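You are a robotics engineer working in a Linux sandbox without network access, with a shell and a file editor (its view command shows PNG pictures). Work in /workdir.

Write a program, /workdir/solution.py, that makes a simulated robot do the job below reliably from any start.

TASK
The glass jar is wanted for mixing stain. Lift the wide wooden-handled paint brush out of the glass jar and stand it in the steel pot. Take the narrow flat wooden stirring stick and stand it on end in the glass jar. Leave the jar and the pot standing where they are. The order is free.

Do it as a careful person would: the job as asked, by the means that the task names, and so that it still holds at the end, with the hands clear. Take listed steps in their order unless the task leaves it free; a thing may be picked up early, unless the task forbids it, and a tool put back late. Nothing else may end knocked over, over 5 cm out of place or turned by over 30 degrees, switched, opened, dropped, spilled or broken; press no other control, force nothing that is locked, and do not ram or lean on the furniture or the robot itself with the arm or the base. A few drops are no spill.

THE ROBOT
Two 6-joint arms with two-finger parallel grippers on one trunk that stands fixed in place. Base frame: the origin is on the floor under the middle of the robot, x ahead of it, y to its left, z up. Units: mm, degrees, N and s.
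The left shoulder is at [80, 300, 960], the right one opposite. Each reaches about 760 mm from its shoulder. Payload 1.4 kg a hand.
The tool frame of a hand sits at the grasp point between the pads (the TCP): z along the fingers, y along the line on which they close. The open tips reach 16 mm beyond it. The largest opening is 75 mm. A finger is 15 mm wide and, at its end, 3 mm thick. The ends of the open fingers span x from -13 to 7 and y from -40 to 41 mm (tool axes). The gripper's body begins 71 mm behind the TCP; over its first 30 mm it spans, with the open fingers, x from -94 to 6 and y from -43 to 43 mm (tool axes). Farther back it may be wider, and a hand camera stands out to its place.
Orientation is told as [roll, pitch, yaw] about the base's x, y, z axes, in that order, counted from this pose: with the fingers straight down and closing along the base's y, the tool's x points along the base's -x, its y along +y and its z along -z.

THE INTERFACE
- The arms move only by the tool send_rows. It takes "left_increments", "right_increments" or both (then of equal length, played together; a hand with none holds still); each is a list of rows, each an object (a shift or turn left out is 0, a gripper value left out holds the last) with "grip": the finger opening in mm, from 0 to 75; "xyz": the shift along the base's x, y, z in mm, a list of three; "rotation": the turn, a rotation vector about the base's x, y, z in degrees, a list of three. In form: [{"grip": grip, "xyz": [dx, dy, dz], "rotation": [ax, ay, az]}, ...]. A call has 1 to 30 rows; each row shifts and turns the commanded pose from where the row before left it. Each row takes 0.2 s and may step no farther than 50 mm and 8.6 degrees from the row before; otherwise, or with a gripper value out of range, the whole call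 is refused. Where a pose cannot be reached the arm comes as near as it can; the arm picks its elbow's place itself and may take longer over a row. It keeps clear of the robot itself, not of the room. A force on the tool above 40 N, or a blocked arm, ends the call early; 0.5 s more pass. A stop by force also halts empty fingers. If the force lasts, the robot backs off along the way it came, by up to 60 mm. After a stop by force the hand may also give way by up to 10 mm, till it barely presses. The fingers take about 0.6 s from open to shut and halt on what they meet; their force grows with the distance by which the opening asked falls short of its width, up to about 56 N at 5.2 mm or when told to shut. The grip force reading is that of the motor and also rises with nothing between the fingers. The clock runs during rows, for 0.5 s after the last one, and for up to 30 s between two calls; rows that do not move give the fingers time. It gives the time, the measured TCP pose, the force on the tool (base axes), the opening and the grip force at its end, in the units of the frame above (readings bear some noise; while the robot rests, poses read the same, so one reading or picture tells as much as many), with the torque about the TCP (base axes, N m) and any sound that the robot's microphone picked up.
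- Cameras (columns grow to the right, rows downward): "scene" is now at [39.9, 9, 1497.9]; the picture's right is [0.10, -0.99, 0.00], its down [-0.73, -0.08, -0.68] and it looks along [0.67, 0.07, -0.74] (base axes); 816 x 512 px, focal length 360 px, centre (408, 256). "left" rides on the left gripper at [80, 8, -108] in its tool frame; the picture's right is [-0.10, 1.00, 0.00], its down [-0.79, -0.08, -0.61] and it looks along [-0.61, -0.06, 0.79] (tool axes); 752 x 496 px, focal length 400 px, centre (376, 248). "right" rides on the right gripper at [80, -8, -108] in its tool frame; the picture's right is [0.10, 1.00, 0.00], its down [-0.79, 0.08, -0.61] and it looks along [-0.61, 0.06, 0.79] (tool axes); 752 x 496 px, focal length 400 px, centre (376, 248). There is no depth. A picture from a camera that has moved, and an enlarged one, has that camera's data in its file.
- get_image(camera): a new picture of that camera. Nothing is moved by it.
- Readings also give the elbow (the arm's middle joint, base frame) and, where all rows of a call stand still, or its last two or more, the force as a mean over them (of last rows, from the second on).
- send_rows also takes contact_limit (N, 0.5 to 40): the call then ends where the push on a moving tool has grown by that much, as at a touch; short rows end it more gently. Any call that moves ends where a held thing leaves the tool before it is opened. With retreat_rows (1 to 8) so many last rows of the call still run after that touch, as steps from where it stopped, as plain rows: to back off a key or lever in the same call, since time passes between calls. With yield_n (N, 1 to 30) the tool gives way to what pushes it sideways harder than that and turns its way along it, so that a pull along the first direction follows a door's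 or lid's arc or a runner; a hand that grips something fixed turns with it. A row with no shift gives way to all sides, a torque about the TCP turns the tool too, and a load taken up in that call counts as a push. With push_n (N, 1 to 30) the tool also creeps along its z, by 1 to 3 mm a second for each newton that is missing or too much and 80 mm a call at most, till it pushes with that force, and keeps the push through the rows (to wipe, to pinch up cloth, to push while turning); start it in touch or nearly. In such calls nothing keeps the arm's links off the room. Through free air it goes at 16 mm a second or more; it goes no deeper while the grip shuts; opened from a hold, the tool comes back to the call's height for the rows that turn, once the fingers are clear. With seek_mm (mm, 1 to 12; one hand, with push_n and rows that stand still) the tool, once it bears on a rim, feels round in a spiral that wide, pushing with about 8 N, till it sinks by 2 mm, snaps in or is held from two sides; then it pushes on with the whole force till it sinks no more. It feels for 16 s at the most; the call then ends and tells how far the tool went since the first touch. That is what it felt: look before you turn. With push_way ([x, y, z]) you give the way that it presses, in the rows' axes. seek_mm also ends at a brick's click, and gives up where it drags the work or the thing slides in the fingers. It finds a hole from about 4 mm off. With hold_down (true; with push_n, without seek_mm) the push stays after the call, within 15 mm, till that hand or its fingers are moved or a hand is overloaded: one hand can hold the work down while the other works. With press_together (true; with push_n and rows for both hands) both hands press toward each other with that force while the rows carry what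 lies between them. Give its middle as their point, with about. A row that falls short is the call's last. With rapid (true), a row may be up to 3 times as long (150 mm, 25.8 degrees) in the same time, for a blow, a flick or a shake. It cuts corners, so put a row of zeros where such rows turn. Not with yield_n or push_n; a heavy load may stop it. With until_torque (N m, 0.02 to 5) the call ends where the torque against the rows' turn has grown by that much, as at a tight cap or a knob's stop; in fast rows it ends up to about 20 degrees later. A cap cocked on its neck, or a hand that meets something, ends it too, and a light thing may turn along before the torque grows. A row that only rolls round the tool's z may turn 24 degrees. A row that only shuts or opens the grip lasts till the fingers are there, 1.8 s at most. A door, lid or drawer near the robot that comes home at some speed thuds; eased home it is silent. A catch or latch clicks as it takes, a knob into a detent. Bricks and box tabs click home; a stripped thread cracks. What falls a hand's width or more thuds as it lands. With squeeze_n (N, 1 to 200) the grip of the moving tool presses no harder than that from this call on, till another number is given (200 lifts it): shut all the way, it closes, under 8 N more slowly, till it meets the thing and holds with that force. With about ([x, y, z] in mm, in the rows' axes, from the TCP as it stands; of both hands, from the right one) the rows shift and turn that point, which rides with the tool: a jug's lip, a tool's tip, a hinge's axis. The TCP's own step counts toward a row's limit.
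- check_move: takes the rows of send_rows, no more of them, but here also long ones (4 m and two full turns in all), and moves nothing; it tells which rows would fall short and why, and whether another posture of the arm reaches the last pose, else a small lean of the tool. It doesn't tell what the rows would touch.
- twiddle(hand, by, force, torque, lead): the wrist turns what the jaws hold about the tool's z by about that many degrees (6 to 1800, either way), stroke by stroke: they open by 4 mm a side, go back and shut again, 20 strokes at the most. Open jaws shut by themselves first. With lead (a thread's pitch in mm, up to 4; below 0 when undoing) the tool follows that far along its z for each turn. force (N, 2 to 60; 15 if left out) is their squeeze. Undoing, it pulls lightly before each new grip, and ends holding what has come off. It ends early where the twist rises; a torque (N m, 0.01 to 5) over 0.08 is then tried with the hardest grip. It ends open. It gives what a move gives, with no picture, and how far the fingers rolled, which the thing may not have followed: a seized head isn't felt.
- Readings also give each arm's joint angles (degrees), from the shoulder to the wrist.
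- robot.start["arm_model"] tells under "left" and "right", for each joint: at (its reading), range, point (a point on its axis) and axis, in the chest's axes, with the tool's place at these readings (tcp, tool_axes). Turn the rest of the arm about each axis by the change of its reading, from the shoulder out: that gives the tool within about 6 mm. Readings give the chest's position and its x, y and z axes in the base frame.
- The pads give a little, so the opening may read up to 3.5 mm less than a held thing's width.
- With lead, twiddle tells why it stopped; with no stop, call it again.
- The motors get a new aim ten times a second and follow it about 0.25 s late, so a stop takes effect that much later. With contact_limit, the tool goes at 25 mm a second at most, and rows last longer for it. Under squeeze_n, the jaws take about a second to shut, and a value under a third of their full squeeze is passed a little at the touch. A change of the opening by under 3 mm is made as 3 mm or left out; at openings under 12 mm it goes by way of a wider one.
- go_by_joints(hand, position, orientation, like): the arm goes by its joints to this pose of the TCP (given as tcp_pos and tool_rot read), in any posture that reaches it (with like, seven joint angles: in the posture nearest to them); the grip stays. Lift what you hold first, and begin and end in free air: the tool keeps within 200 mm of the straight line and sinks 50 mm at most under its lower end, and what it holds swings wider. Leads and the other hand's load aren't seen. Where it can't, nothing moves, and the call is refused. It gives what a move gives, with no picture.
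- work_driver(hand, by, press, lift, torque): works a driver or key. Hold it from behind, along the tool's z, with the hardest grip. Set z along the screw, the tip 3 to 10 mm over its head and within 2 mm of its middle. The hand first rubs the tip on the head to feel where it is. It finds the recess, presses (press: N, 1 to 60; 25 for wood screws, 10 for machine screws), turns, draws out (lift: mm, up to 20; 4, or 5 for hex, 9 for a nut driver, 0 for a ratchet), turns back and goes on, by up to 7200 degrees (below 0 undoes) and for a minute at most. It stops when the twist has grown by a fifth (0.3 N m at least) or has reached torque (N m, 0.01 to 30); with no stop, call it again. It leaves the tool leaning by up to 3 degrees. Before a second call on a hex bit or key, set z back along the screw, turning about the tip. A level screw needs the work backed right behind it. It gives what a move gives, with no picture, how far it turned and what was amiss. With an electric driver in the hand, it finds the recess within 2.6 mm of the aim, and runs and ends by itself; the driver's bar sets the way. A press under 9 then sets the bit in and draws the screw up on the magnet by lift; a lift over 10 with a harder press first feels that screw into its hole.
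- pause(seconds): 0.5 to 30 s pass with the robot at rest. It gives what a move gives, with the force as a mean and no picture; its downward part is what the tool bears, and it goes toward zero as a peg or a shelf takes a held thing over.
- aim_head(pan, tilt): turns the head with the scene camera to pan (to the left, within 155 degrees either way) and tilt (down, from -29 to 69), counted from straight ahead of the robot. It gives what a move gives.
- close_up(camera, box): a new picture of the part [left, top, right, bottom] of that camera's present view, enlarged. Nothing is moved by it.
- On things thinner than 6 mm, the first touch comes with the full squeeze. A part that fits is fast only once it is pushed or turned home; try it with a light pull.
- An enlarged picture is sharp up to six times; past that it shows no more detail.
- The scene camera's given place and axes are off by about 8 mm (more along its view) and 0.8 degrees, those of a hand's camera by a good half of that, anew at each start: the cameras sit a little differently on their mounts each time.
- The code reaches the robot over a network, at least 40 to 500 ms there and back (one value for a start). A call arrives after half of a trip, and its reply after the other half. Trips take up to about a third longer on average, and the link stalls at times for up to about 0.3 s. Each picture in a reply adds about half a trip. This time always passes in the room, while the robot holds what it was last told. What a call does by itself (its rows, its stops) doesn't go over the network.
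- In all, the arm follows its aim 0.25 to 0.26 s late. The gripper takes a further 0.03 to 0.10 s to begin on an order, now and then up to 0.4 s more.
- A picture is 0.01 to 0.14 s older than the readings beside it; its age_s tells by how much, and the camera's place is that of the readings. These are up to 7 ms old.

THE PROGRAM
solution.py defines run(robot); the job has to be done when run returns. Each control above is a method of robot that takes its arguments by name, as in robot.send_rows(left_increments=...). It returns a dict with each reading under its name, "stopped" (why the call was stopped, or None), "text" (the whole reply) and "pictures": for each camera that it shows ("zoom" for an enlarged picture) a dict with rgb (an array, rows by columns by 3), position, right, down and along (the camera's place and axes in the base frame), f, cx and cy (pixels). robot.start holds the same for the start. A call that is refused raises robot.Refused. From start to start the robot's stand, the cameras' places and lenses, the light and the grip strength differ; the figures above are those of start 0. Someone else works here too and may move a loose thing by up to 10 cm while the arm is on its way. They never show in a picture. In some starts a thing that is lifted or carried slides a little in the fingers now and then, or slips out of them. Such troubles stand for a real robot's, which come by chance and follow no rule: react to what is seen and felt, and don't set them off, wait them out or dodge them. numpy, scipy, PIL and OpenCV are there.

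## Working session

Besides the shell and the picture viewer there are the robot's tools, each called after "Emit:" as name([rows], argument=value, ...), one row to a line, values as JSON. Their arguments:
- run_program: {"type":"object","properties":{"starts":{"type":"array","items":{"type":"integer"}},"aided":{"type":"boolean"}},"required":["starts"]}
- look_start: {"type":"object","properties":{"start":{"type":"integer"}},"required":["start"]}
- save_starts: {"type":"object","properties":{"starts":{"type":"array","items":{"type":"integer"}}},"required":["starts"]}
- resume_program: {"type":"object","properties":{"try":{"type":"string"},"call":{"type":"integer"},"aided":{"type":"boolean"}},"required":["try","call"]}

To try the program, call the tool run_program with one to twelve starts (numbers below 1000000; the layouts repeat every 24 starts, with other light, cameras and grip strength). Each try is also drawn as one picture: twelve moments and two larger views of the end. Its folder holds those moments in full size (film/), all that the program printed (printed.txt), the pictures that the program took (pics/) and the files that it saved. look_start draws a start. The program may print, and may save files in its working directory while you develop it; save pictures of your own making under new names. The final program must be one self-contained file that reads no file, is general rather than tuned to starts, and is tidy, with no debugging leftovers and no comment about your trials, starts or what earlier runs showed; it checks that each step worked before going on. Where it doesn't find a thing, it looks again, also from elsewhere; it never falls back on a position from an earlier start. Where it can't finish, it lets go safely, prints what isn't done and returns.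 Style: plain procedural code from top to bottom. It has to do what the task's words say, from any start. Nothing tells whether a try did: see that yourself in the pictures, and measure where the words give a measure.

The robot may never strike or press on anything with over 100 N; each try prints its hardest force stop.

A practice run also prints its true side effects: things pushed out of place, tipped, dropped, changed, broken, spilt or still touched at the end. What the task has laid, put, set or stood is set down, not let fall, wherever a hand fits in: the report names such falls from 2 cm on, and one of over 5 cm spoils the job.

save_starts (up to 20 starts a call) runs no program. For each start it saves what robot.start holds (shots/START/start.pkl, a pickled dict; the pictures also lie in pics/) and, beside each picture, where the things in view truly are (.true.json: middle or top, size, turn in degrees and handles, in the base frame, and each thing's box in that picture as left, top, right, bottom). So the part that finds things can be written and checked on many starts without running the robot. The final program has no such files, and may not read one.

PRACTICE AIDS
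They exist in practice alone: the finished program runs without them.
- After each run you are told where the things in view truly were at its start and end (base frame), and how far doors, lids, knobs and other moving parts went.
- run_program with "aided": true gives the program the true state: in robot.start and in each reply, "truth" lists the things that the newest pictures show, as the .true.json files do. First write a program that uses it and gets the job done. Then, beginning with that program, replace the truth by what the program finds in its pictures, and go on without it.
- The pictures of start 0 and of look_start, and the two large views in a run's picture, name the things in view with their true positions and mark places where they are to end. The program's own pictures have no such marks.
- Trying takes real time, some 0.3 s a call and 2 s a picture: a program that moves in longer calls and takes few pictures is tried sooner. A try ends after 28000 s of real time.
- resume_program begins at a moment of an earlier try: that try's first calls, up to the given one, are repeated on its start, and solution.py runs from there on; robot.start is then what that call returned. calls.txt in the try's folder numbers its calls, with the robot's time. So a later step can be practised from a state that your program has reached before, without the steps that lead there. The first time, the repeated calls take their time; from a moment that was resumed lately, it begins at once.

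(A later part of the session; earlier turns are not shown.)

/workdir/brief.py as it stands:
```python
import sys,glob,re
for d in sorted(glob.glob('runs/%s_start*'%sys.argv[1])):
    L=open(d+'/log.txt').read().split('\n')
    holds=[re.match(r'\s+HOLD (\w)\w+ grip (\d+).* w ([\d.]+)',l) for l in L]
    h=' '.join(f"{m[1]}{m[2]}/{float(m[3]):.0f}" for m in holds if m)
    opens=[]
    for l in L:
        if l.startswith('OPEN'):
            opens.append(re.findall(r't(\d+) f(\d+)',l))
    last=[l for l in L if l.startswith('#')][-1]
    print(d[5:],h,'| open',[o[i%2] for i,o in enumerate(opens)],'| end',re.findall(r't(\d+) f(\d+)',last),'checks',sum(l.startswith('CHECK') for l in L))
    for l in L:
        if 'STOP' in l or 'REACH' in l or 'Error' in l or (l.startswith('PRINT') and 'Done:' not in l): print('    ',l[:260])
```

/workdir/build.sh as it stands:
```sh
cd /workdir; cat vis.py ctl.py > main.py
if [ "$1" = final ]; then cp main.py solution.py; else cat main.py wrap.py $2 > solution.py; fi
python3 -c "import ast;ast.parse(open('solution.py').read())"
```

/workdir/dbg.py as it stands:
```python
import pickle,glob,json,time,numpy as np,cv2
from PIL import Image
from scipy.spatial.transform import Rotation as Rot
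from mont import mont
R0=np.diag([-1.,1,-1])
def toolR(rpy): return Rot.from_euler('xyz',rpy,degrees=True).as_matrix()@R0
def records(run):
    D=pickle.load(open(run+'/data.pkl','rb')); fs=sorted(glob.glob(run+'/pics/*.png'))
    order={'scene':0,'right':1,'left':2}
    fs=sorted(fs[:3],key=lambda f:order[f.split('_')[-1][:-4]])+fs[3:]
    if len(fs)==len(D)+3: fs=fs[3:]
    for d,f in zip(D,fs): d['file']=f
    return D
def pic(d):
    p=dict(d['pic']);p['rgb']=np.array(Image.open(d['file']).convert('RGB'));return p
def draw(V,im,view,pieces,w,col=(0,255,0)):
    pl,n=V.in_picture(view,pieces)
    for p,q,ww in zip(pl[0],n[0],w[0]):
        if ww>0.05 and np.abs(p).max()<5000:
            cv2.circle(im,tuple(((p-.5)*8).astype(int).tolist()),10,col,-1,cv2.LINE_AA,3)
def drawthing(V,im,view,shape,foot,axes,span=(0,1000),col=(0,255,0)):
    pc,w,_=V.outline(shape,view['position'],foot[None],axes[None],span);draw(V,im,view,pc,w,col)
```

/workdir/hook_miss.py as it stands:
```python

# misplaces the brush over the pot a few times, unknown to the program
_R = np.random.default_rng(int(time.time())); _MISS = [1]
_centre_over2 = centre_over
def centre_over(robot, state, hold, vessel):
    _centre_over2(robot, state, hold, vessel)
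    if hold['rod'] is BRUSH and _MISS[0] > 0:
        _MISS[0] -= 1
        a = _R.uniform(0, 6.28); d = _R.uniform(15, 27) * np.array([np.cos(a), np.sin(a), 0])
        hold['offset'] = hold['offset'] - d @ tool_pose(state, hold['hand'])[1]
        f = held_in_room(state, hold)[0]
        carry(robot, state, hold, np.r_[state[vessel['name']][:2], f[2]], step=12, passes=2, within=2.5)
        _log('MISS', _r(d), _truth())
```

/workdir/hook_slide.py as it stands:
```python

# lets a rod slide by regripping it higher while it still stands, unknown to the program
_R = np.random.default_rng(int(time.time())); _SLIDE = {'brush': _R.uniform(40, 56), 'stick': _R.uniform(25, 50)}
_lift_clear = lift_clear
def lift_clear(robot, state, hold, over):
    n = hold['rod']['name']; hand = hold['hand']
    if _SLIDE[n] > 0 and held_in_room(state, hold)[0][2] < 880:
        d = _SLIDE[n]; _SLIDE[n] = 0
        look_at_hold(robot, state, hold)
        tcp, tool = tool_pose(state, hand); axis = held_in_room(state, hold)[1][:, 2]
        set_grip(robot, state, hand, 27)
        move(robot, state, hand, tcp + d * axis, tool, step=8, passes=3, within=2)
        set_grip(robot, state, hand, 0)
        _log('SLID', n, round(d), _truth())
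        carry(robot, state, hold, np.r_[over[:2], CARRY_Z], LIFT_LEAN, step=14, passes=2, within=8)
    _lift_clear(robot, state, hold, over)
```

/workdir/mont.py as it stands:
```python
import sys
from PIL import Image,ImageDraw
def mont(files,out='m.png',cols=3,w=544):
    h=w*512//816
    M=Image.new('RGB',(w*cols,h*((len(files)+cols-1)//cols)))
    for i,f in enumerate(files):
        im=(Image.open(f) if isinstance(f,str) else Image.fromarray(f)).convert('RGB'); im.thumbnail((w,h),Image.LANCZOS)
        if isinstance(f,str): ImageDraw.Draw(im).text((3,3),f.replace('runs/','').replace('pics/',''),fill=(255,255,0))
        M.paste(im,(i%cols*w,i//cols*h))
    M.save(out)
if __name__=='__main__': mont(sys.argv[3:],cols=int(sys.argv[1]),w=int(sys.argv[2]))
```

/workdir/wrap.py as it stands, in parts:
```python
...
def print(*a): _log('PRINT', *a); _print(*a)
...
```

```bash
cd /workdir; for s in 0 4 8 12 6 10; do echo == $s; grep -A22 "^MISS" runs/029_start$s/log.txt | grep -v "fit[0-9]\|HOLD" | sed -e 's/advance>//; s/put>//; s/stick \[[^]]*\] y[-0-9]* t[0-9]* f[0-9]*//' | cut -c1-150 | head -9; done; python3 brief.py 029 | grep -v PRINT
```

```text
== 0
MISS [-14, 20, 0]  brush [636, -55, 1117] y-86 t2 f1012  [650, 80] [650, -80]
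#60 85.9 lower>lower>carry r [640, -46, 1165] F[5, 2, 1] w21.1 | brush [637, -55, 1104] y-86 t1 f998  [650, 80] [650, -80] 
#61 87.3 lower>lower>carry r [639, -46, 1147] F[6, 3, 2] w21.1 | brush [636, -55, 1085] y-86 t1 f980  [650, 80] [650, -80] 
#62 88.5 lower>lower>carry r [638, -47, 1147] F[5, 3, 1] w21.1 | brush [636, -55, 1085] y-86 t3 f980  [650, 80] [650, -80] 
#63 89.8 lower>lower>carry r [638, -47, 1146] F[-2, 0, -2] w21.1 | brush [636, -55, 1085] y-86 t3 f980  [650, 80] [650, -80] 
#64 90.8 lower>lower r [636, -47, 1164] F[-3, -2, -3] w21.1 | brush [632, -56, 1103] y-86 t2 f998  [650, 80] [650, -80] 
LOWERED brush 126 |  brush [632, -56, 1103] y-86 t2 f998  [650, 80] [650, -80]
#65 92.0 carry r [637, -48, 1183] F[-7, -3, -4] w21.1 | brush [634, -56, 1123] y-86 t1 f1017  [650, 80] [650, -80] 
#66 93.2 carry r [638, -47, 1182] F[4, 1, 2] w21.1 | brush [634, -55, 1121] y-86 t1 f1016  [650, 80] [650, -80] 
== 4
MISS [-14, 20, 0]  brush [629, -58, 1118] y-83 t1 f1013  [650, 80] [650, -80]
#62 86.8 lower>lower>carry r [652, -54, 1150] F[5, 1, 2] w20.9 | brush [629, -58, 1108] y-83 t1 f1003  [650, 80] [650, -80] 
#63 88.0 lower>lower>carry r [652, -55, 1137] F[4, 2, 2] w20.9 | brush [628, -59, 1096] y-83 t1 f991  [650, 80] [650, -80] 
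#64 89.2 lower>lower>carry r [651, -56, 1128] F[4, 2, 1] w20.9 | brush [628, -59, 1087] y-83 t1 f982  [650, 80] [650, -80] 
#65 90.6 lower>lower>carry r [651, -55, 1126] F[-1, -1, 2] w20.9 | brush [629, -59, 1085] y-83 t2 f980  [650, 80] [650, -80] 
#66 92.0 lower>lower>carry r [652, -55, 1126] F[-2, 0, 2] w20.9 | brush [630, -58, 1085] y-83 t3 f980  [650, 80] [650, -80] 
#67 93.0 lower>lower r [653, -54, 1139] F[-7, -2, -4] w20.9 | brush [629, -59, 1098] y-83 t1 f993  [650, 80] [650, -80] 
LOWERED brush 120 |  brush [629, -59, 1098] y-83 t1 f993  [650, 80] [650, -80]
#68 94.4 carry r [654, -54, 1161] F[-6, -4, -5] w20.9 | brush [629, -58, 1120] y-83 t0 f1015  [650, 80] [650, -80] 
== 8
MISS [10, 13, 0]  brush [657, -67, 1125] y-86 t1 f1020  [650, 80] [650, -80]
#60 90.8 lower>lower>carry r [661, -66, 1176] F[0, 0, 1] w21.3 | brush [658, -67, 1114] y-86 t1 f1009  [650, 80] [650, -80] 
#61 92.3 lower>lower>carry r [662, -64, 1156] F[4, 1, 2] w21.3 | brush [658, -66, 1093] y-86 t1 f988  [650, 80] [650, -80] 
#62 93.7 lower>lower>carry r [663, -64, 1148] F[9, 3, 3] w21.3 | brush [661, -64, 1085] y-86 t1 f980  [650, 80] [650, -80] 
#63 95.2 lower>lower>carry r [660, -64, 1147] F[5, 2, 3] w21.3 | brush [659, -64, 1085] y-86 t2 f980  [650, 80] [650, -80] 
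#64 96.3 lower>lower r [658, -64, 1161] F[-5, -3, -3] w21.3 | brush [655, -66, 1099] y-86 t1 f993  [650, 80] [650, -80] 
LOWERED brush 123 |  brush [655, -66, 1099] y-86 t1 f993  [650, 80] [650, -80]
#65 97.8 carry r [659, -66, 1184] F[-7, -2, -3] w21.3 | brush [655, -66, 1122] y-86 t0 f1017  [650, 80] [650, -80] 
PRINT Setback: the brush does not come to stand on the floor of the pot
== 12
MISS [-9, -20, 0]  brush [639, -98, 1122] y-79 t1 f1017  [650, 80] [650, -80]
#61 110.0 lower>lower>carry r [643, -100, 1174] F[6, 2, 3] w21.1 | brush [639, -100, 1109] y-79 t1 f1004  [650, 80] [650, -80] 
#62 111.5 lower>lower>carry r [642, -100, 1160] F[4, 2, 2] w21.1 | brush [639, -100, 1096] y-79 t1 f990  [650, 80] [650, -80] 
#63 113.0 lower>lower>carry r [642, -100, 1152] F[2, 1, 1] w21.1 | brush [639, -100, 1088] y-79 t2 f983  [650, 80] [650, -80] 
#64 114.7 lower>lower>carry r [641, -99, 1149] F[1, 0, 2] w21.1 | brush [640, -100, 1085] y-79 t2 f980  [650, 80] [650, -80] 
#65 116.4 lower>lower>carry r [641, -98, 1148] F[-5, -2, 1] w21.1 | brush [641, -100, 1085] y-79 t3 f980  [650, 80] [650, -80] 
#66 117.8 lower>lower r [642, -99, 1170] F[0, 0, -2] w21.1 | brush [638, -102, 1106] y-80 t1 f1001  [650, 80] [650, -80] 
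LOWERED brush 127 |  brush [638, -102, 1106] y-80 t1 f1001  [650, 80] [650, -80]
#67 119.3 carry r [643, -100, 1178] F[-5, -2, -3] w21.1 | brush [640, -101, 1114] y-80 t1 f1009  [650, 80] [650, -80] 
== 6
MISS [-14, 20, 0]  brush [583, -11, 1124] y-75 t1 f1018  [600, 130] [600, -30]
#60 93.6 lower>lower>carry r [598, -7, 1161] F[3, 1, 2] w21.5 | brush [583, -10, 1114] y-74 t1 f1009  [600, 130] [600, -30] 
#61 95.1 lower>lower>carry r [597, -8, 1149] F[-1, 0, 0] w21.5 | brush [582, -12, 1102] y-75 t1 f997  [600, 130] [600, -30] 
#62 96.6 lower>lower>carry r [597, -8, 1142] F[1, 0, 2] w21.5 | brush [582, -12, 1095] y-75 t1 f990  [600, 130] [600, -30] 
#63 98.1 lower>lower>carry r [598, -7, 1132] F[-1, -1, 2] w21.5 | brush [583, -10, 1085] y-74 t1 f980  [600, 130] [600, -30] 
#64 99.6 lower>lower>carry r [598, -6, 1132] F[1, -1, 3] w21.5 | brush [584, -9, 1085] y-74 t3 f980  [600, 130] [600, -30] 
#65 101.1 lower>lower>carry r [598, -7, 1131] F[0, -1, 4] w21.5 | brush [584, -9, 1085] y-74 t3 f980  [600, 130] [600, -30] 
#66 102.2 lower>lower r [598, -7, 1132] F[-7, -4, -3] w21.5 | brush [580, -12, 1086] y-74 t3 f981  [600, 130] [600, -30] 
LOWERED brush 120 |  brush [580, -12, 1086] y-74 t3 f981  [600, 130] [600, -30]
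== 10
MISS [-9, -20, 0]  brush [591, -49, 1114] y-73 t0 f1009  [600, 130] [600, -30]
#59 85.3 lower>lower>carry r [601, -48, 1166] F[4, 2, 0] w20.4 | brush [590, -51, 1102] y-73 t0 f997  [600, 130] [600, -30] 
#60 86.5 lower>lower>carry r [600, -49, 1156] F[2, 2, 2] w20.4 | brush [590, -51, 1093] y-73 t0 f988  [600, 130] [600, -30] 
#61 87.9 lower>lower>carry r [599, -48, 1149] F[-4, -1, -3] w20.4 | brush [589, -50, 1086] y-73 t1 f981  [600, 130] [600, -30] 
#62 89.3 lower>lower>carry r [601, -48, 1148] F[0, 0, 2] w20.4 | brush [592, -49, 1085] y-73 t2 f980  [600, 130] [600, -30] 
#63 90.3 lower>lower r [602, -46, 1158] F[-3, -1, -3] w20.4 | brush [591, -50, 1095] y-73 t1 f990  [600, 130] [600, -30] 
LOWERED brush 123 |  brush [591, -50, 1095] y-73 t1 f990  [600, 130] [600, -30]
#64 91.7 carry r [604, -48, 1175] F[1, 1, -3] w20.4 | brush [593, -50, 1112] y-73 t1 f1007  [600, 130] [600, -30] 
PRINT Setback: the brush does not come to stand on the floor of the pot
029_start0 s195/22 s196/22 s194/22 b153/21 b153/21 b152/21 b153/21 s193/22 s193/22 b153/21 b154/21 b153/21 b153/21 s195/22 s196/22 | open [('1', '854'), ('7', '854')] | end [('0', '854'), ('8', '854')] checks 2
029_start10 s194/22 s195/22 s195/22 b157/20 b156/20 b156/20 b155/20 s194/22 s194/22 b155/20 b156/20 b155/20 b156/20 s196/22 s197/22 | open [('0', '854'), ('10', '854')] | end [('0', '854'), ('10', '854')] checks 2
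029_start12 s195/22 s196/22 s195/22 b153/21 b154/21 b154/21 b153/21 s194/22 s193/22 b153/21 b154/21 b154/21 b153/21 s194/22 s195/22 | open [('1', '854'), ('9', '854')] | end [('0', '854'), ('11', '854')] checks 2
029_start4 s195/22 s197/22 s196/22 b152/20 b153/21 b153/21 b153/21 b154/21 s196/22 s196/22 b153/21 b153/21 b153/21 b152/21 s198/22 s199/22 | open [('0', '854'), ('6', '854')] | end [('0', '854'), ('6', '854')] checks 2
029_start6 s194/22 s195/22 s195/22 b152/21 b153/22 b152/22 b151/22 s195/22 s195/22 b152/22 b153/22 b152/22 b151/22 s195/22 s196/22 | open [('0', '854'), ('9', '854')] | end [('0', '854'), ('10', '854')] checks 2
029_start8 s193/22 s193/22 s192/22 b152/21 b151/21 b150/21 b150/21 s191/22 s191/22 b151/21 b151/21 b151/21 b151/21 b151/21 s194/22 s196/22 | open [('1', '854'), ('6', '854')] | end [('0', '854'), ('7', '854')] checks 2
```

```bash
cd /workdir && sed -i 's/default_rng(int(time.time()))/default_rng()/' hook_slide.py hook_miss.py && sed -i 's/_R.uniform(15, 27)/_R.uniform(9, 20)/' hook_miss.py && sh build.sh dev "hook_slide.py hook_miss.py"
```

```text
(no output)
```

Emit:
run_program(starts=[1,5,3,7,2013,54,45,20], aided=true)

```text
start 1: the program ran to its end; ended at 182 s after 128 calls; force stops 0; side effects: none; picture: runs/030_start1/film.png
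truly, at the start (base frame, mm): stain brush middle [550.0, 80.0, 959.0], turned -90.0 degrees; stick pot middle [550.0, -80.0, 915.0], turned -90.0 degrees; stir stick middle [525.0, -80.0, 975.0], turned -90.0 degrees; brush jar middle [550.0, 80.0, 905.0], turned -90.0 degrees; toe kick block middle [685.0, 240.0, 869.0], turned -90.0 degrees; drawer liner panel middle [710.0, -340.0, 856.0], turned -90.0 degrees; staple gun middle [730.0, -200.0, 894.0], turned -82.0 degrees; staple gun lever middle [729.0, -200.0, 967.0], turned to -0.0 degrees (shut 0.0, open 19.0); wall cleat middle [675.0, 530.0, 869.0], turned -88.0 degrees; felted display panel middle [710.0, -40.0, 859.0], turned -92.0 degrees; shelf pin rail middle [810.0, 230.0, 859.0], turned -87.0 degrees; screw gun plug middle [780.0, -535.0, 853.0], turned 110.0 degrees
truly, at the end (base frame, mm): stain brush middle [545.0, -90.0, 959.0], turned -64.0 degrees; stick pot middle [550.0, -80.0, 915.0], turned -90.0 degrees; stir stick middle [523.0, 91.0, 979.0], turned -112.0 degrees; brush jar middle [550.0, 80.0, 905.0], turned -90.0 degrees; staple gun lever middle [729.0, -200.0, 967.0], turned to -0.0 degrees (shut 0.0, open 19.0); toe kick block middle [685.0, 240.0, 869.0], turned -90.0 degrees; staple gun middle [730.0, -200.0, 894.0], turned -82.0 degrees; drawer liner panel middle [710.0, -340.0, 856.0], turned -90.0 degrees; wall cleat middle [675.0, 530.0, 869.0], turned -88.0 degrees; felted display panel middle [710.0, -40.0, 859.0], turned -92.0 degrees
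truly, parts that move: staple gun lever turns from 0 (shut) to 19 (open) degrees: -0 at the start, -0 to -0 on the way, -0 at the end; nail slides from 0 (shut) to 14 (open) mm: 0 at the start, 0 to 0 on the way, 0 at the end
Done: the brush stands in the pot and the stick in the jar.

start 5: the program ran to its end; ended at 267 s after 158 calls; force stops 0; side effects: none; picture: runs/030_start5/film.png
truly, at the start (base frame, mm): stain brush middle [550.0, 80.0, 959.0], turned -90.0 degrees; stick pot middle [550.0, -80.0, 915.0], turned -90.0 degrees; stir stick middle [525.0, -80.0, 975.0], turned -90.0 degrees; brush jar middle [550.0, 80.0, 905.0], turned -90.0 degrees; toe kick block middle [685.0, 240.0, 869.0], turned -90.0 degrees; drawer liner panel middle [710.0, -340.0, 856.0], turned -90.0 degrees; staple gun middle [730.0, -200.0, 894.0], turned -82.0 degrees; staple gun lever middle [729.0, -200.0, 967.0], turned to -0.0 degrees (shut 0.0, open 19.0); wall cleat middle [675.0, 530.0, 869.0], turned -88.0 degrees; felted display panel middle [710.0, -40.0, 859.0], turned -92.0 degrees; shelf pin rail middle [810.0, 230.0, 859.0], turned -87.0 degrees; screw gun plug middle [780.0, -535.0, 853.0], turned 110.0 degrees
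truly, at the end (base frame, mm): stain brush middle [546.0, -82.0, 959.0], turned -67.0 degrees; stick pot middle [550.0, -80.0, 915.0], turned -91.0 degrees; stir stick middle [522.0, 93.0, 978.0], turned -113.0 degrees; brush jar middle [550.0, 80.0, 905.0], turned -89.0 degrees; toe kick block middle [685.0, 240.0, 869.0], turned -90.0 degrees; nail middle [695.0, 190.0, 898.0], slid to 0.0 (shut 0.0, open 14.0); staple gun lever middle [729.0, -200.0, 967.0], turned to -0.0 degrees (shut 0.0, open 19.0); staple gun middle [730.0, -200.0, 894.0], turned -82.0 degrees; drawer liner panel middle [710.0, -340.0, 856.0], turned -90.0 degrees; wall cleat middle [675.0, 530.0, 869.0], turned -88.0 degrees
truly, parts that move: staple gun lever turns from 0 (shut) to 19 (open) degrees: -0 at the start, -0 to -0 on the way, -0 at the end; nail slides from 0 (shut) to 14 (open) mm: 0 at the start, 0 to 0 on the way, 0 at the end
Setback: the brush does not come to stand on the floor of the pot
Done: the brush stands in the pot and the stick in the jar.

start 3: the program ran to its end; ended at 262 s after 166 calls; force stops 0; side effects: none; picture: runs/030_start3/film.png
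truly, at the start (base frame, mm): stain brush middle [600.0, 80.0, 959.0], turned -90.0 degrees; stick pot middle [600.0, -80.0, 915.0], turned -90.0 degrees; stir stick middle [575.0, -80.0, 975.0], turned -90.0 degrees; brush jar middle [600.0, 80.0, 905.0], turned -90.0 degrees; toe kick block middle [735.0, 240.0, 869.0], turned -90.0 degrees; drawer liner panel middle [760.0, -340.0, 856.0], turned -90.0 degrees; staple gun middle [780.0, -200.0, 894.0], turned -82.0 degrees; wall cleat middle [725.0, 530.0, 869.0], turned -88.0 degrees; staple gun lever middle [779.0, -200.0, 967.0], turned to -0.0 degrees (shut 0.0, open 19.0); felted display panel middle [760.0, -40.0, 859.0], turned -92.0 degrees
truly, at the end (base frame, mm): stain brush middle [602.0, -81.0, 959.0], turned -68.0 degrees; stick pot middle [600.0, -80.0, 915.0], turned -90.0 degrees; stir stick middle [572.0, 90.0, 978.0], turned -110.0 degrees; brush jar middle [600.0, 80.0, 905.0], turned -90.0 degrees; toe kick block middle [735.0, 240.0, 869.0], turned -90.0 degrees; nail middle [745.0, 190.0, 898.0], slid to 0.0 (shut 0.0, open 14.0); staple gun lever middle [779.0, -200.0, 967.0], turned to -0.0 degrees (shut 0.0, open 19.0); staple gun middle [780.0, -200.0, 894.0], turned -82.0 degrees; drawer liner panel middle [760.0, -340.0, 856.0], turned -90.0 degrees; wall cleat middle [725.0, 530.0, 869.0], turned -88.0 degrees
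truly, parts that move: staple gun lever turns from 0 (shut) to 19 (open) degrees: -0 at the start, -0 to -0 on the way, -0 at the end; nail slides from 0 (shut) to 14 (open) mm: 0 at the start, 0 to 0 on the way, 0 at the end
Setback: the brush does not come to stand on the floor of the pot
Done: the brush stands in the pot and the stick in the jar.

start 7: the program ran to its end; ended at 294 s after 207 calls; force stops 0; side effects: stick pot tipped; stick pot was pushed out of place; picture: runs/030_start7/film.png
truly, at the start (base frame, mm): stain brush middle [600.0, 80.0, 959.0], turned -90.0 degrees; stick pot middle [600.0, -80.0, 915.0], turned -90.0 degrees; stir stick middle [575.0, -80.0, 975.0], turned -90.0 degrees; brush jar middle [600.0, 80.0, 905.0], turned -90.0 degrees; toe kick block middle [735.0, 240.0, 869.0], turned -90.0 degrees; drawer liner panel middle [760.0, -340.0, 856.0], turned -90.0 degrees; staple gun middle [780.0, -200.0, 894.0], turned -82.0 degrees; wall cleat middle [725.0, 530.0, 869.0], turned -88.0 degrees; staple gun lever middle [779.0, -200.0, 967.0], turned to -0.0 degrees (shut 0.0, open 19.0); felted display panel middle [760.0, -40.0, 859.0], turned -92.0 degrees
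truly, at the end (base frame, mm): stain brush middle [489.0, -408.0, 858.0], turned -1.0 degrees; stick pot middle [552.0, -8.0, 883.0], turned -142.0 degrees; stir stick middle [484.0, 433.0, 852.0], turned -178.0 degrees; brush jar middle [600.0, 80.0, 905.0], turned -90.0 degrees; toe kick block middle [735.0, 240.0, 869.0], turned -90.0 degrees; staple gun lever middle [779.0, -200.0, 967.0], turned to -0.0 degrees (shut 0.0, open 19.0); staple gun middle [780.0, -200.0, 894.0], turned -82.0 degrees; drawer liner panel middle [760.0, -340.0, 856.0], turned -90.0 degrees; wall cleat middle [725.0, 530.0, 869.0], turned -88.0 degrees
truly, parts that move: staple gun lever turns from 0 (shut) to 19 (open) degrees: -0 at the start, -0 to -0 on the way, -0 at the end; nail slides from 0 (shut) to 14 (open) mm: 0 at the start, 0 to 0 on the way, 0 at the end
Setback: the pot is not to be seen
Setback: the pot is not to be seen
Setback: the pot is not to be seen
Setback: the pot is not to be seen
Setback: the pot is not to be seen
Setback: the pot is not to be seen
Setback: the pot is not to be seen
Setback: the pot is not to be seen
Not done: the stick is not seen to stand in the jar.
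Not done: the brush is not seen to stand in the pot.

start 2013: the program ran to its end; ended at 213 s after 162 calls; force stops 0; side effects: none; picture: runs/030_start2013/film.png
truly, at the start (base frame, mm): stain brush middle [550.0, 80.0, 959.0], turned -90.0 degrees; stick pot middle [550.0, -80.0, 915.0], turned -90.0 degrees; stir stick middle [525.0, -80.0, 975.0], turned -90.0 degrees; brush jar middle [550.0, 80.0, 905.0], turned -90.0 degrees; toe kick block middle [685.0, 240.0, 869.0], turned -90.0 degrees; drawer liner panel middle [710.0, -340.0, 856.0], turned -90.0 degrees; staple gun middle [730.0, -200.0, 894.0], turned -82.0 degrees; staple gun lever middle [729.0, -200.0, 967.0], turned to -0.0 degrees (shut 0.0, open 19.0); wall cleat middle [675.0, 530.0, 869.0], turned -88.0 degrees; felted display panel middle [710.0, -40.0, 859.0], turned -92.0 degrees; shelf pin rail middle [810.0, 230.0, 859.0], turned -87.0 degrees
truly, at the end (base frame, mm): stain brush middle [549.0, -82.0, 959.0], turned -63.0 degrees; stick pot middle [550.0, -80.0, 915.0], turned -90.0 degrees; stir stick middle [520.0, 90.0, 977.0], turned -111.0 degrees; brush jar middle [548.0, 78.0, 905.0], turned -91.0 degrees; staple gun lever middle [729.0, -200.0, 967.0], turned to -0.0 degrees (shut 0.0, open 19.0); drawer liner panel middle [710.0, -340.0, 856.0], turned -90.0 degrees; staple gun middle [730.0, -200.0, 894.0], turned -82.0 degrees; toe kick block middle [685.0, 240.0, 869.0], turned -90.0 degrees; nail middle [695.0, 190.0, 898.0], slid to 0.0 (shut 0.0, open 14.0); wall cleat middle [675.0, 530.0, 869.0], turned -88.0 degrees; felted display panel middle [710.0, -40.0, 859.0], turned -92.0 degrees
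truly, parts that move: staple gun lever turns from 0 (shut) to 19 (open) degrees: -0 at the start, -0 to -0 on the way, -0 at the end; nail slides from 0 (shut) to 14 (open) mm: 0 at the start, 0 to 0 on the way, 0 at the end
Setback: the brush does not come to stand on the floor of the pot
Done: the brush stands in the pot and the stick in the jar.

start 54: the program ran to its end; ended at 175 s after 132 calls; force stops 0; side effects: none; picture: runs/030_start54/film.png
truly, at the start (base frame, mm): stain brush middle [600.0, 130.0, 959.0], turned -90.0 degrees; stick pot middle [600.0, -30.0, 915.0], turned -90.0 degrees; stir stick middle [575.0, -30.0, 975.0], turned -90.0 degrees; brush jar middle [600.0, 130.0, 905.0], turned -90.0 degrees; toe kick block middle [735.0, 290.0, 869.0], turned -90.0 degrees; drawer liner panel middle [760.0, -290.0, 856.0], turned -90.0 degrees; staple gun middle [780.0, -150.0, 894.0], turned -82.0 degrees; staple gun lever middle [779.0, -150.0, 967.0], turned to -0.0 degrees (shut 0.0, open 19.0); wall cleat middle [725.0, 580.0, 869.0], turned -88.0 degrees
truly, at the end (base frame, mm): stain brush middle [603.0, -38.0, 959.0], turned -67.0 degrees; stick pot middle [600.0, -30.0, 915.0], turned -90.0 degrees; stir stick middle [571.0, 136.0, 978.0], turned -105.0 degrees; brush jar middle [600.0, 130.0, 905.0], turned -91.0 degrees; nail middle [745.0, 240.0, 898.0], slid to 0.0 (shut 0.0, open 14.0); toe kick block middle [735.0, 290.0, 869.0], turned -90.0 degrees; staple gun lever middle [779.0, -150.0, 967.0], turned to -0.0 degrees (shut 0.0, open 19.0); drawer liner panel middle [760.0, -290.0, 856.0], turned -90.0 degrees; staple gun middle [780.0, -150.0, 894.0], turned -82.0 degrees
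truly, parts that move: staple gun lever turns from 0 (shut) to 19 (open) degrees: -0 at the start, -0 to -0 on the way, -0 at the end; nail slides from 0 (shut) to 14 (open) mm: 0 at the start, 0 to 0 on the way, 0 at the end
Done: the brush stands in the pot and the stick in the jar.

start 45: the program ran to its end; ended at 173 s after 124 calls; force stops 0; side effects: none; picture: runs/030_start45/film.png
truly, at the start (base frame, mm): stain brush middle [550.0, 80.0, 959.0], turned -90.0 degrees; stick pot middle [550.0, -80.0, 915.0], turned -90.0 degrees; stir stick middle [525.0, -80.0, 975.0], turned -90.0 degrees; brush jar middle [550.0, 80.0, 905.0], turned -90.0 degrees; toe kick block middle [685.0, 240.0, 869.0], turned -90.0 degrees; drawer liner panel middle [710.0, -340.0, 856.0], turned -90.0 degrees; staple gun middle [730.0, -200.0, 894.0], turned -82.0 degrees; staple gun lever middle [729.0, -200.0, 967.0], turned to -0.0 degrees (shut 0.0, open 19.0); wall cleat middle [675.0, 530.0, 869.0], turned -88.0 degrees; felted display panel middle [710.0, -40.0, 859.0], turned -92.0 degrees; shelf pin rail middle [810.0, 230.0, 859.0], turned -87.0 degrees
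truly, at the end (base frame, mm): stain brush middle [564.0, -67.0, 959.0], turned -60.0 degrees; stick pot middle [551.0, -79.0, 915.0], turned -91.0 degrees; stir stick middle [520.0, 95.0, 978.0], turned -112.0 degrees; brush jar middle [548.0, 83.0, 905.0], turned -84.0 degrees; staple gun lever middle [729.0, -200.0, 967.0], turned to -0.0 degrees (shut 0.0, open 19.0); staple gun middle [730.0, -200.0, 894.0], turned -82.0 degrees; drawer liner panel middle [710.0, -340.0, 856.0], turned -90.0 degrees; toe kick block middle [685.0, 240.0, 869.0], turned -90.0 degrees; wall cleat middle [675.0, 530.0, 869.0], turned -88.0 degrees; felted display panel middle [710.0, -40.0, 859.0], turned -92.0 degrees
truly, parts that move: staple gun lever turns from 0 (shut) to 19 (open) degrees: -0 at the start, -0 to -0 on the way, -0 at the end; nail slides from 0 (shut) to 14 (open) mm: 0 at the start, 0 to 0 on the way, 0 at the end
Done: the brush stands in the pot and the stick in the jar.

start 20: the program ran to its end; ended at 182 s after 136 calls; force stops 0; side effects: none; picture: runs/030_start20/film.png
truly, at the start (base frame, mm): stain brush middle [650.0, 80.0, 959.0], turned -90.0 degrees; stick pot middle [650.0, -80.0, 915.0], turned -90.0 degrees; stir stick middle [625.0, -80.0, 975.0], turned -90.0 degrees; brush jar middle [650.0, 80.0, 905.0], turned -90.0 degrees; toe kick block middle [785.0, 240.0, 869.0], turned -90.0 degrees; drawer liner panel middle [810.0, -340.0, 856.0], turned -90.0 degrees; staple gun middle [830.0, -200.0, 894.0], turned -82.0 degrees; wall cleat middle [775.0, 530.0, 869.0], turned -88.0 degrees; staple gun lever middle [829.0, -200.0, 967.0], turned to -0.0 degrees (shut 0.0, open 19.0)
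truly, at the end (base frame, mm): stain brush middle [660.0, -81.0, 955.0], turned -80.0 degrees; stick pot middle [646.0, -83.0, 915.0], turned -86.0 degrees; stir stick middle [622.0, 90.0, 978.0], turned -108.0 degrees; brush jar middle [650.0, 80.0, 905.0], turned -90.0 degrees; toe kick block middle [785.0, 240.0, 869.0], turned -90.0 degrees; staple gun lever middle [829.0, -200.0, 967.0], turned to -0.0 degrees (shut 0.0, open 19.0)
truly, parts that move: staple gun lever turns from 0 (shut) to 19 (open) degrees: -0 at the start, -0 to -0 on the way, -0 at the end; nail slides from 0 (shut) to 14 (open) mm: 0 at the start, 0 to 0 on the way, 0 at the end; screw slides from 0 (shut) to 16 (open) mm: 0 at the start, 0 to 0 on the way, 0 at the end
Done: the brush stands in the pot and the stick in the jar.
```

```bash
cd /workdir && python3 brief.py 030 | grep -v "PRINT" | cut -c1-250; grep -A24 "^SLID brush" runs/030_start7/log.txt | sed -e 's/advance>//; s/put>//; s/stick \[[^]]*\] y[-0-9]* t[0-9]* f[0-9]*//; s/lift_clear>//g; s/look_at_hold>//g;s/>fit_near>fit_thing//' | cut -c1-170
```

```text
030_start1 s195/22 s238/21 s239/21 s238/21 b151/21 b201/13 b200/13 b200/13 b201/13 s239/21 s239/21 | open [('0', '854'), ('7', '854')] | end [('0', '854'), ('7', '854')] checks 2
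030_start20 s196/22 s242/21 s242/21 s242/21 b154/21 b204/12 b203/12 b207/12 b205/12 s243/21 s244/21 | open [('1', '854'), ('8', '854')] | end [('18', '853'), ('9', '854')] checks 2
030_start2013 s194/22 s226/22 s227/22 s226/22 b149/22 b198/13 b198/13 b200/13 b200/13 s225/22 s224/22 b199/13 b198/13 b199/13 b198/13 b200/13 s227/22 s228/22 | open [('1', '854'), ('6', '854')] | end [('0', '854'), ('12', '854')] checks 2
030_start3 s196/22 s231/22 s232/22 s231/22 b154/22 b210/11 b209/11 b209/11 b209/11 s231/22 s231/22 b208/11 b207/11 b208/11 b209/11 s232/22 s232/22 | open [('1', '854'), ('7', '854')] | end [('0', '854'), ('7', '854')] checks 2
030_start45 s191/22 s216/22 s218/22 s217/22 b154/21 b201/12 b203/12 b202/12 b203/12 s217/21 s217/21 | open [('0', '854'), ('8', '854')] | end [('8', '853'), ('8', '854')] checks 2
030_start5 s194/22 s224/21 s226/21 s225/21 b152/20 b213/9 b211/9 b212/9 b214/9 s225/21 s224/21 b215/9 b212/9 b214/9 b214/9 s226/21 s226/21 | open [('1', '854'), ('9', '854')] | end [('0', '854'), ('10', '854')] checks 2
030_start54 s195/22 s227/21 s229/21 s227/21 b152/22 b213/10 b214/10 b215/10 b214/10 b215/10 s229/21 | open [('1', '854'), ('6', '854')] | end [('0', '854'), ('7', '854')] checks 2
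030_start7 s197/22 s188/20 s194/20 b152/21 b209/11 b209/10 b212/10 s196/20 s198/20 b213/10 b210/10 s199/20 s200/20 b211/10 b212/10 s201/20 s200/20 b212/10 b212/10 s199/20 s199/20 b212/10 b212/10 s200/20 s201/20 b212/10 b212/10 s201/20 s201/20 b212/10
     #172 229.5 give_up>lay_down l [513, 296, 1088] F[-4, 0, -2] w19.8 | brush [560, -270, 1122] y-86 t3 f1016 stick [475, 412, 1039] y-159 t57 f968 [600, 80] [552, -8]  REACH  4 at its end (1 is at the shoulder); short by 6.0 mm and 4.0 degrees)
     #192 265.7 give_up>lay_down r [508, -297, 1092] F[0, 0, 1] w10.4 | brush [477, -394, 1056] y-22 t65 f1000 stick [484, 433, 852] y-178 t90 f850 [600, 80] [552, -8]  REACH  4 at its end (1 is at the shoulder); short by 7.0 mm and 5.0 degrees)
SLID brush 55  brush [600, 81, 959] y-90 t1 f854  [600, 80] [552, -8]
#61 105.9 fetch>carry r [579, 69, 1162] F[4, 4, 0] w10.8 | brush [586, 81, 1054] y-54 t12 f949  [600, 80] [552, -8] 
   fit22 pic23 fetch>fit_held [55.3, -0.6, 0.4, 1.5, 1.6, -0.7] 0.94 (0.5s)
   fit23 pic23 fetch>fit_held [55.3, -0.6, 0.4, 1.5, 1.6, -0.7] 0.94 (0.5s)
   fit24 pic23 fetch>fit_held [41.2, 0.2, 2.8, 3.4, 2.8, 1.0] 0.67 (0.5s)
   fit25 pic23 fetch>fit_held [3.8, -1.3, -4.6, 3.3, 2.1, 3.2] 0.36 (0.6s)
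   fit26 pic23 fetch>fit_held [41.9, 0.8, 2.2, -7.7, 3.5, 1.1] 0.69 (0.5s)
   fit27 pic23 fetch>fit_held [32.4, -0.3, 0.7, 1.3, 1.1, -0.8] 0.95 (0.4s)
   fit28 pic23 fetch>fit_held [34.2, -0.8, -3.1, 12.7, 3.8, -1.7] 0.94 (0.4s)
   fit29 pic23 fetch>fit_held [-6.6, -0.1, -7.5, -3.8, 2.2, -3.5] 0.46 (0.4s)
   fit30 pic23 fetch>fit_held [34.8, -0.4, -3.9, -15.4, 4.4, -0.4] 0.96 (0.4s)
   fit31 pic23 fetch>fit_held [9.3, -0.0, 0.3, 1.3, 0.3, -0.7] 0.98 (0.4s)
   fit32 pic23 fetch>fit_held [10.9, -0.3, -2.1, 12.0, 3.5, -1.6] 0.97 (0.4s)
   fit33 pic23 fetch>fit_held [13.2, -1.6, -3.9, 23.3, -0.9, -2.9] 0.71 (0.4s)
   fit34 pic23 fetch>fit_held [12.1, 0.0, -3.5, -13.9, 4.1, -0.6] 0.95 (0.4s)
   HOLD brush grip 209 at [0, 1, -7] axis [1, 0] roll -1 w 10.8 footz 948 |  brush [586, 81, 1054] y-54 t12 f949  [600, 80] [552, -8]
#63 114.5 fetch>carry r [566, 59, 1219] F[-4, -2, -6] w10.4 | brush [574, 75, 1112] y-53 t14 f1008  [600, 80] [552, -8] 
   fit35 pic24 fetch>fit_held [-0.4, 0.0, 0.7, 0.7, 0.8, 0.1] 0.98 (0.5s)
   HOLD brush grip 209 at [0, 1, -6] axis [1, 1] roll 0 w 10.4 footz 1007 |  brush [574, 75, 1112] y-53 t14 f1008  [600, 80] [552, -8]
#65 118.5 carry r [609, -79, 1230] F[2, 3, 0] w10.4 | brush [598, -75, 1123] y-66 t2 f1017  [600, 80] [552, -8] 
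   fit36 pic25 centre_over>centre_over>centre_over>fit_held [2.7, -0.4, -2.9, 2.7, 0.6, 0.3] 0.96 (0.3s)
   HOLD brush grip 212 at [0, 0, -9] axis [0, 2] roll 3 w 10.4 footz 1012 |  brush [598, -75, 1123] y-66 t2 f1017  [600, 80] [552, -8]
   fit37 pic26 centre_over>centre_over>centre_over>look_at_vessel>fit_vessel [5.8, 4.8, 0.0] 0.13 (0.1s)
   fit38 pic27 centre_over>centre_over>centre_over>look_at_vessel>fit_vessel [148.0, -70.3, 0.0] 0.35 (0.3s)
   fit39 pic28 centre_over>centre_over>centre_over>look_at_vessel>fit_vessel [-2.3, -5.8, 0.0] 0.30 (0.1s)
```

```bash
cd /workdir && grep -B8 -A22 "^SLID stick" runs/030_start7/log.txt | sed -e 's/advance>//; s/put>//; s/brush \[[^]]*\] y[-0-9]* t[0-9]* f[0-9]*//; s/lift_clear>//g; s/look_at_hold>//g;s/>fit_near>fit_thing//' | cut -c1-170
```

```text
   fit10 pic12 fetch>take [0.8, 0.6, -0.8, -0.2, -0.4, 0.1] 0.95 (0.5s)
#24 40.3 fetch>take>set_grip l [558, -80, 1058] F[-3, 3, 1] w22.0 |  stick [575, -81, 975] y-87 t15 f854 [600, 80] [600, -80] 
   fit11 pic13 fetch>fit_held [-0.0, -1.2, 0.7, 0.9, -0.1, -0.3] 0.90 (0.2s)
   HOLD stick grip 197 at [0, 0, -6] axis [0, -1] roll 1 w 22.0 footz 855 |   stick [575, -81, 975] y-87 t15 f854 [600, 80] [600, -80]
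#26 42.7 fetch>set_grip l [558, -80, 1058] F[0, -1, 1] w26.6 |  stick [576, -81, 972] y-85 t20 f854 [600, 80] [600, -80] 
#27 45.2 fetch>lift_clear l [551, -80, 1087] F[5, -3, -3] w26.6 |  stick [577, -81, 971] y-88 t22 f854 [600, 80] [600, -80] 
#28 46.8 fetch>lift_clear l [548, -79, 1107] F[4, -6, -1] w26.6 |  stick [577, -80, 971] y-88 t22 f854 [600, 80] [600, -80] 
#29 48.2 fetch>set_grip l [548, -79, 1107] F[0, 2, 0] w19.4 |  stick [577, -80, 971] y-91 t22 f854 [600, 80] [600, -80] 
SLID stick 50   stick [577, -80, 971] y-91 t22 f854 [600, 80] [600, -80]
#30 52.9 fetch>carry l [567, -59, 1204] F[-2, 2, -4] w19.8 |  stick [585, -75, 1064] y-127 t20 f946 [600, 80] [604, -86] 
#31 54.3 fetch>carry l [567, -58, 1209] F[-5, 2, -3] w19.8 |  stick [585, -76, 1070] y-128 t21 f953 [600, 80] [603, -89] 
   fit12 pic14 fetch>fit_held [0.0, -0.1, -12.9, -2.8, -0.1, -0.5] 0.97 (0.3s)
   HOLD stick grip 188 at [0, -1, -19] axis [1, -1] roll -2 w 19.8 footz 1012 |   stick [585, -76, 1070] y-128 t21 f953 [600, 80] [603, -89]
#33 57.4 wait_aside>carry l [523, -1, 1231] F[2, -3, 1] w19.8 |  stick [532, -13, 1092] y-126 t17 f971 [600, 80] [589, -70] 
#34 60.5 wait_aside>carry l [527, 163, 1208] F[4, -2, 2] w19.8 |  stick [532, 157, 1069] y-109 t13 f946 [600, 80] [555, -6] 
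#35 63.1 wait_aside>carry l [572, 275, 1207] F[-7, 1, -4] w19.8 |  stick [578, 269, 1069] y-95 t13 f946 [600, 80] [552, -8] 
   fit13 pic15 wait_aside>fit_held [0.0, -0.1, -2.3, -0.5, -1.8, 0.2] 0.96 (0.2s)
   HOLD stick grip 194 at [0, -1, -22] axis [0, -3] roll -2 w 19.8 footz 1003 |   stick [578, 270, 1070] y-95 t13 f947 [600, 80] [552, -8]
   fit14 pic16 locate>look_at_vessel>fit_vessel [-4.8, -0.8, -0.0] 0.73 (0.2s)
   fit15 pic16 locate>fit_standing>fit_thing [-0.3, -1.3, 0.2, 0.2, -0.4] 0.84 (2.4s)
CHECK fetch>choose_grasp>can_reach every row is in reach
#39 70.8 fetch>take r [445, 80, 1055] F[-3, -7, 0] w74.9 |  stick [579, 270, 1071] y-95 t13 f948 [600, 80] [552, -8] 
#40 73.0 fetch>take r [518, 84, 1008] F[-4, -3, 0] w74.9 |  stick [579, 270, 1071] y-95 t13 f948 [600, 80] [552, -8] 
   fit16 pic17 fetch>take [-4.6, -1.3, 16.2, 0.2, -2.1, 0.5] 0.98 (0.6s)
#42 76.7 fetch>take r [589, 79, 1009] F[-9, -8, 1] w74.9 |  stick [579, 270, 1071] y-95 t13 f948 [600, 80] [552, -8] 
   fit17 pic18 fetch>take [-2.0, -0.8, -0.6, 0.2, -1.4, -0.2] 0.97 (0.6s)
#44 79.5 fetch>take r [619, 80, 1013] F[-10, -8, 1] w74.9 |  stick [579, 270, 1071] y-95 t13 f948 [600, 80] [552, -8] 
   fit18 pic19 fetch>take [1.4, -0.4, -4.5, 0.1, 2.2, -0.2] 0.92 (0.5s)
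#46 81.7 fetch>take r [617, 79, 1003] F[6, 6, -2] w74.9 |  stick [579, 270, 1071] y-95 t13 f948 [600, 80] [552, -8] 
#47 83.2 fetch>take r [615, 79, 1005] F[5, 5, -1] w74.9 |  stick [579, 270, 1071] y-95 t13 f948 [600, 80] [552, -8] 
#48 84.6 fetch>take r [613, 78, 1011] F[8, 8, -2] w74.9 |  stick [579, 270, 1071] y-95 t13 f948 [600, 80] [552, -8] 
```

```bash
cd /workdir && cat show.py; cat holds.py | head -40; ls runs/030_start7/pics | head -40 | tr '\n' ' '
```

```text
import sys
from dbg import *
def overlay(run,k):
    D=records(run);F=pickle.load(open(run+'/fits.pkl','rb'));f=F[k];im=pic(D[f['pic']])['rgb'].copy()
    for p in f['points']:
        if np.abs(p).max()<5000: cv2.circle(im,tuple(((p-.5)*8).astype(int).tolist()),12,(0,255,0),-1,cv2.LINE_AA,3)
    cv2.putText(im,f"{run[5:]} fit{k} {f['share']:.2f}",(5,22),0,.7,(255,255,0),2);return im
if __name__=='__main__':
    ims=[]
    for a in sys.argv[3:]:
        run,ks=a.split(':');ims+=[overlay('runs/'+run,int(k)) for k in ks.split(',')]
    mont(ims,cols=int(sys.argv[1]),w=int(sys.argv[2]))
import glob,re,sys
for d in sorted(glob.glob('runs/01[5-9]_start*')+glob.glob('runs/02*_start*')):
    try: L=open(d+'/log.txt').read().split('\n')
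    except: continue
    pend=[]
    for l in L:
        m=re.match(r'\s+fit(\d+) pic(\d+) (\S+fit_held\S*) (\[.*\]) ([\d.]+)',l)
        if m: pend.append(m)
        if l.strip().startswith('HOLD'):
            if pend and 'brush' in l.split('|')[0]:
                b=max(pend,key=lambda m:float(m[5]))
                if float(b[5])<0.72: print(d[5:],'fit',b[1],'pic',b[2],b[3].split('>')[-5:-3],b[4],b[5],l.split('|')[0].strip()[10:], l.split('|')[1][:42])
            pend=[]
000_left.json 000_left.png 000_right.json 000_right.png 000_scene.json 000_scene.png 002_left.json 002_left.png 007_right.json 007_right.png 012_scene.json 012_scene.png 013_zoom.json 013_zoom.png 014_zoom.json 014_zoom.png 015_zoom.json 015_zoom.png 016_zoom.json 016_zoom.png 022_left.json 022_left.png 025_left.json 025_left.png 028_left.json 028_left.png 030_left.json 030_left.png 040_left.json 040_left.png 045_left.json 045_left.png 046_zoom.json 046_zoom.png 052_right.json 052_right.png 054_right.json 054_right.png 057_right.json 057_right.png 
```

```bash
cd /workdir && python3 - <<'E'
import cv2,numpy as np
fs=['runs/030_start7/pics/030_left.png','runs/030_start7/pics/040_left.png','runs/030_start7/pics/045_left.png']
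import glob
g=sorted(glob.glob('runs/030_start20/pics/*_left.png'));print(g)
fs.append(g[7])
ims=[cv2.resize(cv2.imread(f),(600,396)) for f in fs]
cv2.imwrite('m.png',np.vstack([np.hstack(ims[:2]),np.hstack(ims[2:])]))
E
```

```text
['runs/030_start20/pics/000_left.png', 'runs/030_start20/pics/002_left.png', 'runs/030_start20/pics/021_left.png', 'runs/030_start20/pics/025_left.png', 'runs/030_start20/pics/028_left.png', 'runs/030_start20/pics/031_left.png', 'runs/030_start20/pics/039_left.png', 'runs/030_start20/pics/041_left.png', 'runs/030_start20/pics/046_left.png', 'runs/030_start20/pics/123_left.png', 'runs/030_start20/pics/127_left.png']
```

View /workdir/m.png

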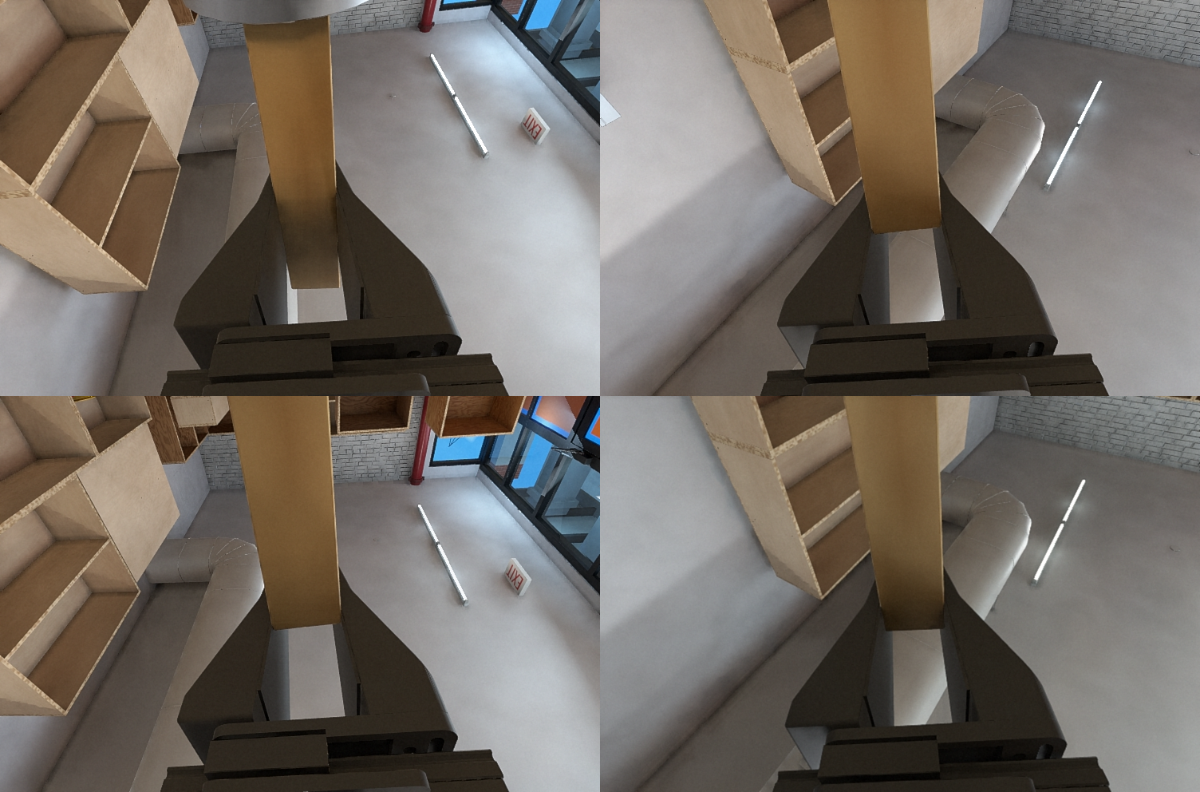

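```bash
cd /workdir && cat dbg.py; cat t8.py; nproc
```

```text
import pickle,glob,json,time,numpy as np,cv2
from PIL import Image
from scipy.spatial.transform import Rotation as Rot
from mont import mont
R0=np.diag([-1.,1,-1])
def toolR(rpy): return Rot.from_euler('xyz',rpy,degrees=True).as_matrix()@R0
def records(run):
    D=pickle.load(open(run+'/data.pkl','rb')); fs=sorted(glob.glob(run+'/pics/*.png'))
    order={'scene':0,'right':1,'left':2}
    fs=sorted(fs[:3],key=lambda f:order[f.split('_')[-1][:-4]])+fs[3:]
    if len(fs)==len(D)+3: fs=fs[3:]
    for d,f in zip(D,fs): d['file']=f
    return D
def pic(d):
    p=dict(d['pic']);p['rgb']=np.array(Image.open(d['file']).convert('RGB'));return p
def draw(V,im,view,pieces,w,col=(0,255,0)):
    pl,n=V.in_picture(view,pieces)
    for p,q,ww in zip(pl[0],n[0],w[0]):
        if ww>0.05 and np.abs(p).max()<5000:
            cv2.circle(im,tuple(((p-.5)*8).astype(int).tolist()),10,col,-1,cv2.LINE_AA,3)
def drawthing(V,im,view,shape,foot,axes,span=(0,1000),col=(0,255,0)):
    pc,w,_=V.outline(shape,view['position'],foot[None],axes[None],span);draw(V,im,view,pc,w,col)
from t6 import *
ims=[]
for run,idx in (('017_start49',(1,2,3,5)),('017_start41',(3,4))):
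    D,mounts,out=holds('runs/'+run);o=[x for x in out if 'stick' in x[2]]
    for i in idx: ims.append(pic(D[o[i][0]])['rgb'])
mont(ims,cols=3,w=600)
2
```

```bash
cd /workdir && sed -n 1,45p t6.py
```

```text
import sys,re
from dbg import *
import main as V
def mounted(D,d,mounts):
    hand=d['cam'];S=d['state'];view=V.make_view(pic(d))
    tcp,tool=np.array(S[hand+'_tcp_pos']),toolR(S[hand+'_tool_rot'])
    pos,ax=mounts.get(hand,((view['position']-tcp)@tool,view['axes']@tool))
    return dict(view,position=pos,axes=ax)
def holds(run):
    D=records(run);L=open(run+'/log.txt').read().split('\n');F=pickle.load(open(run+'/fits.pkl','rb'));mounts={};out=[]
    for f in F:
        if 'fit_fingers' in f['where'] and f['share']>.7:
            d=D[f['pic']];mounts.pop(d['cam'],0);v=mounted(D,d,mounts);mounts[d['cam']]=(v['position']+f['x'],v['axes'])
    last=None
    for l in L:
        m=re.match(r'\s+fit(\d+) pic(\d+) (\S+fit_held\S*) (\[.*\]) ([\d.]+)',l)
        if m: last=m
        if l.strip().startswith('HOLD') and last: out.append((int(last[2]),float(last[5]),l.split('|')[0].strip()))
    return D,mounts,out
def desc(f,a):
    h=V.grip_height((f,a));return f"grip {h:.0f} at {np.round(f+h*a[:,2]).tolist()} axis {np.round(np.degrees(a[1:,2])).tolist()} roll {np.degrees(np.arctan2(a[2,0],a[1,0]))%180:.0f}"
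def wide(view,rod):
    best=[]
    for height in (150,175,200):
        for roll in (0,60,120):
            a=np.array([[0,0,-1.],[1,0,0],[0,-1,0]])@V.turn([0,0,roll])
            f=-height*a[:,2]
            best.append(V.fit_near(view,rod,f,a,height,[10,1.5,9],[20,5,3],(height-100,1000)))
    return sorted(best,key=lambda r:-r[2])
if __name__=='__main__':
  for run in sys.argv[1:]:
    D,mounts,out=holds('runs/'+run)
    n=0
    for k,s,l in out:
        if 'brush' in l:
            n+=1
            if n>18: break
            t=time.time();r=wide(mounted(D,D[k],mounts),V.BRUSH)
            print(run,k,s,l[11:],'||',desc(*r[0][:2]),np.round([x[2] for x in r[:4]],2),[round(V.grip_height(x[:2])) for x in r[:4]],f'{time.time()-t:.1f}s')
```

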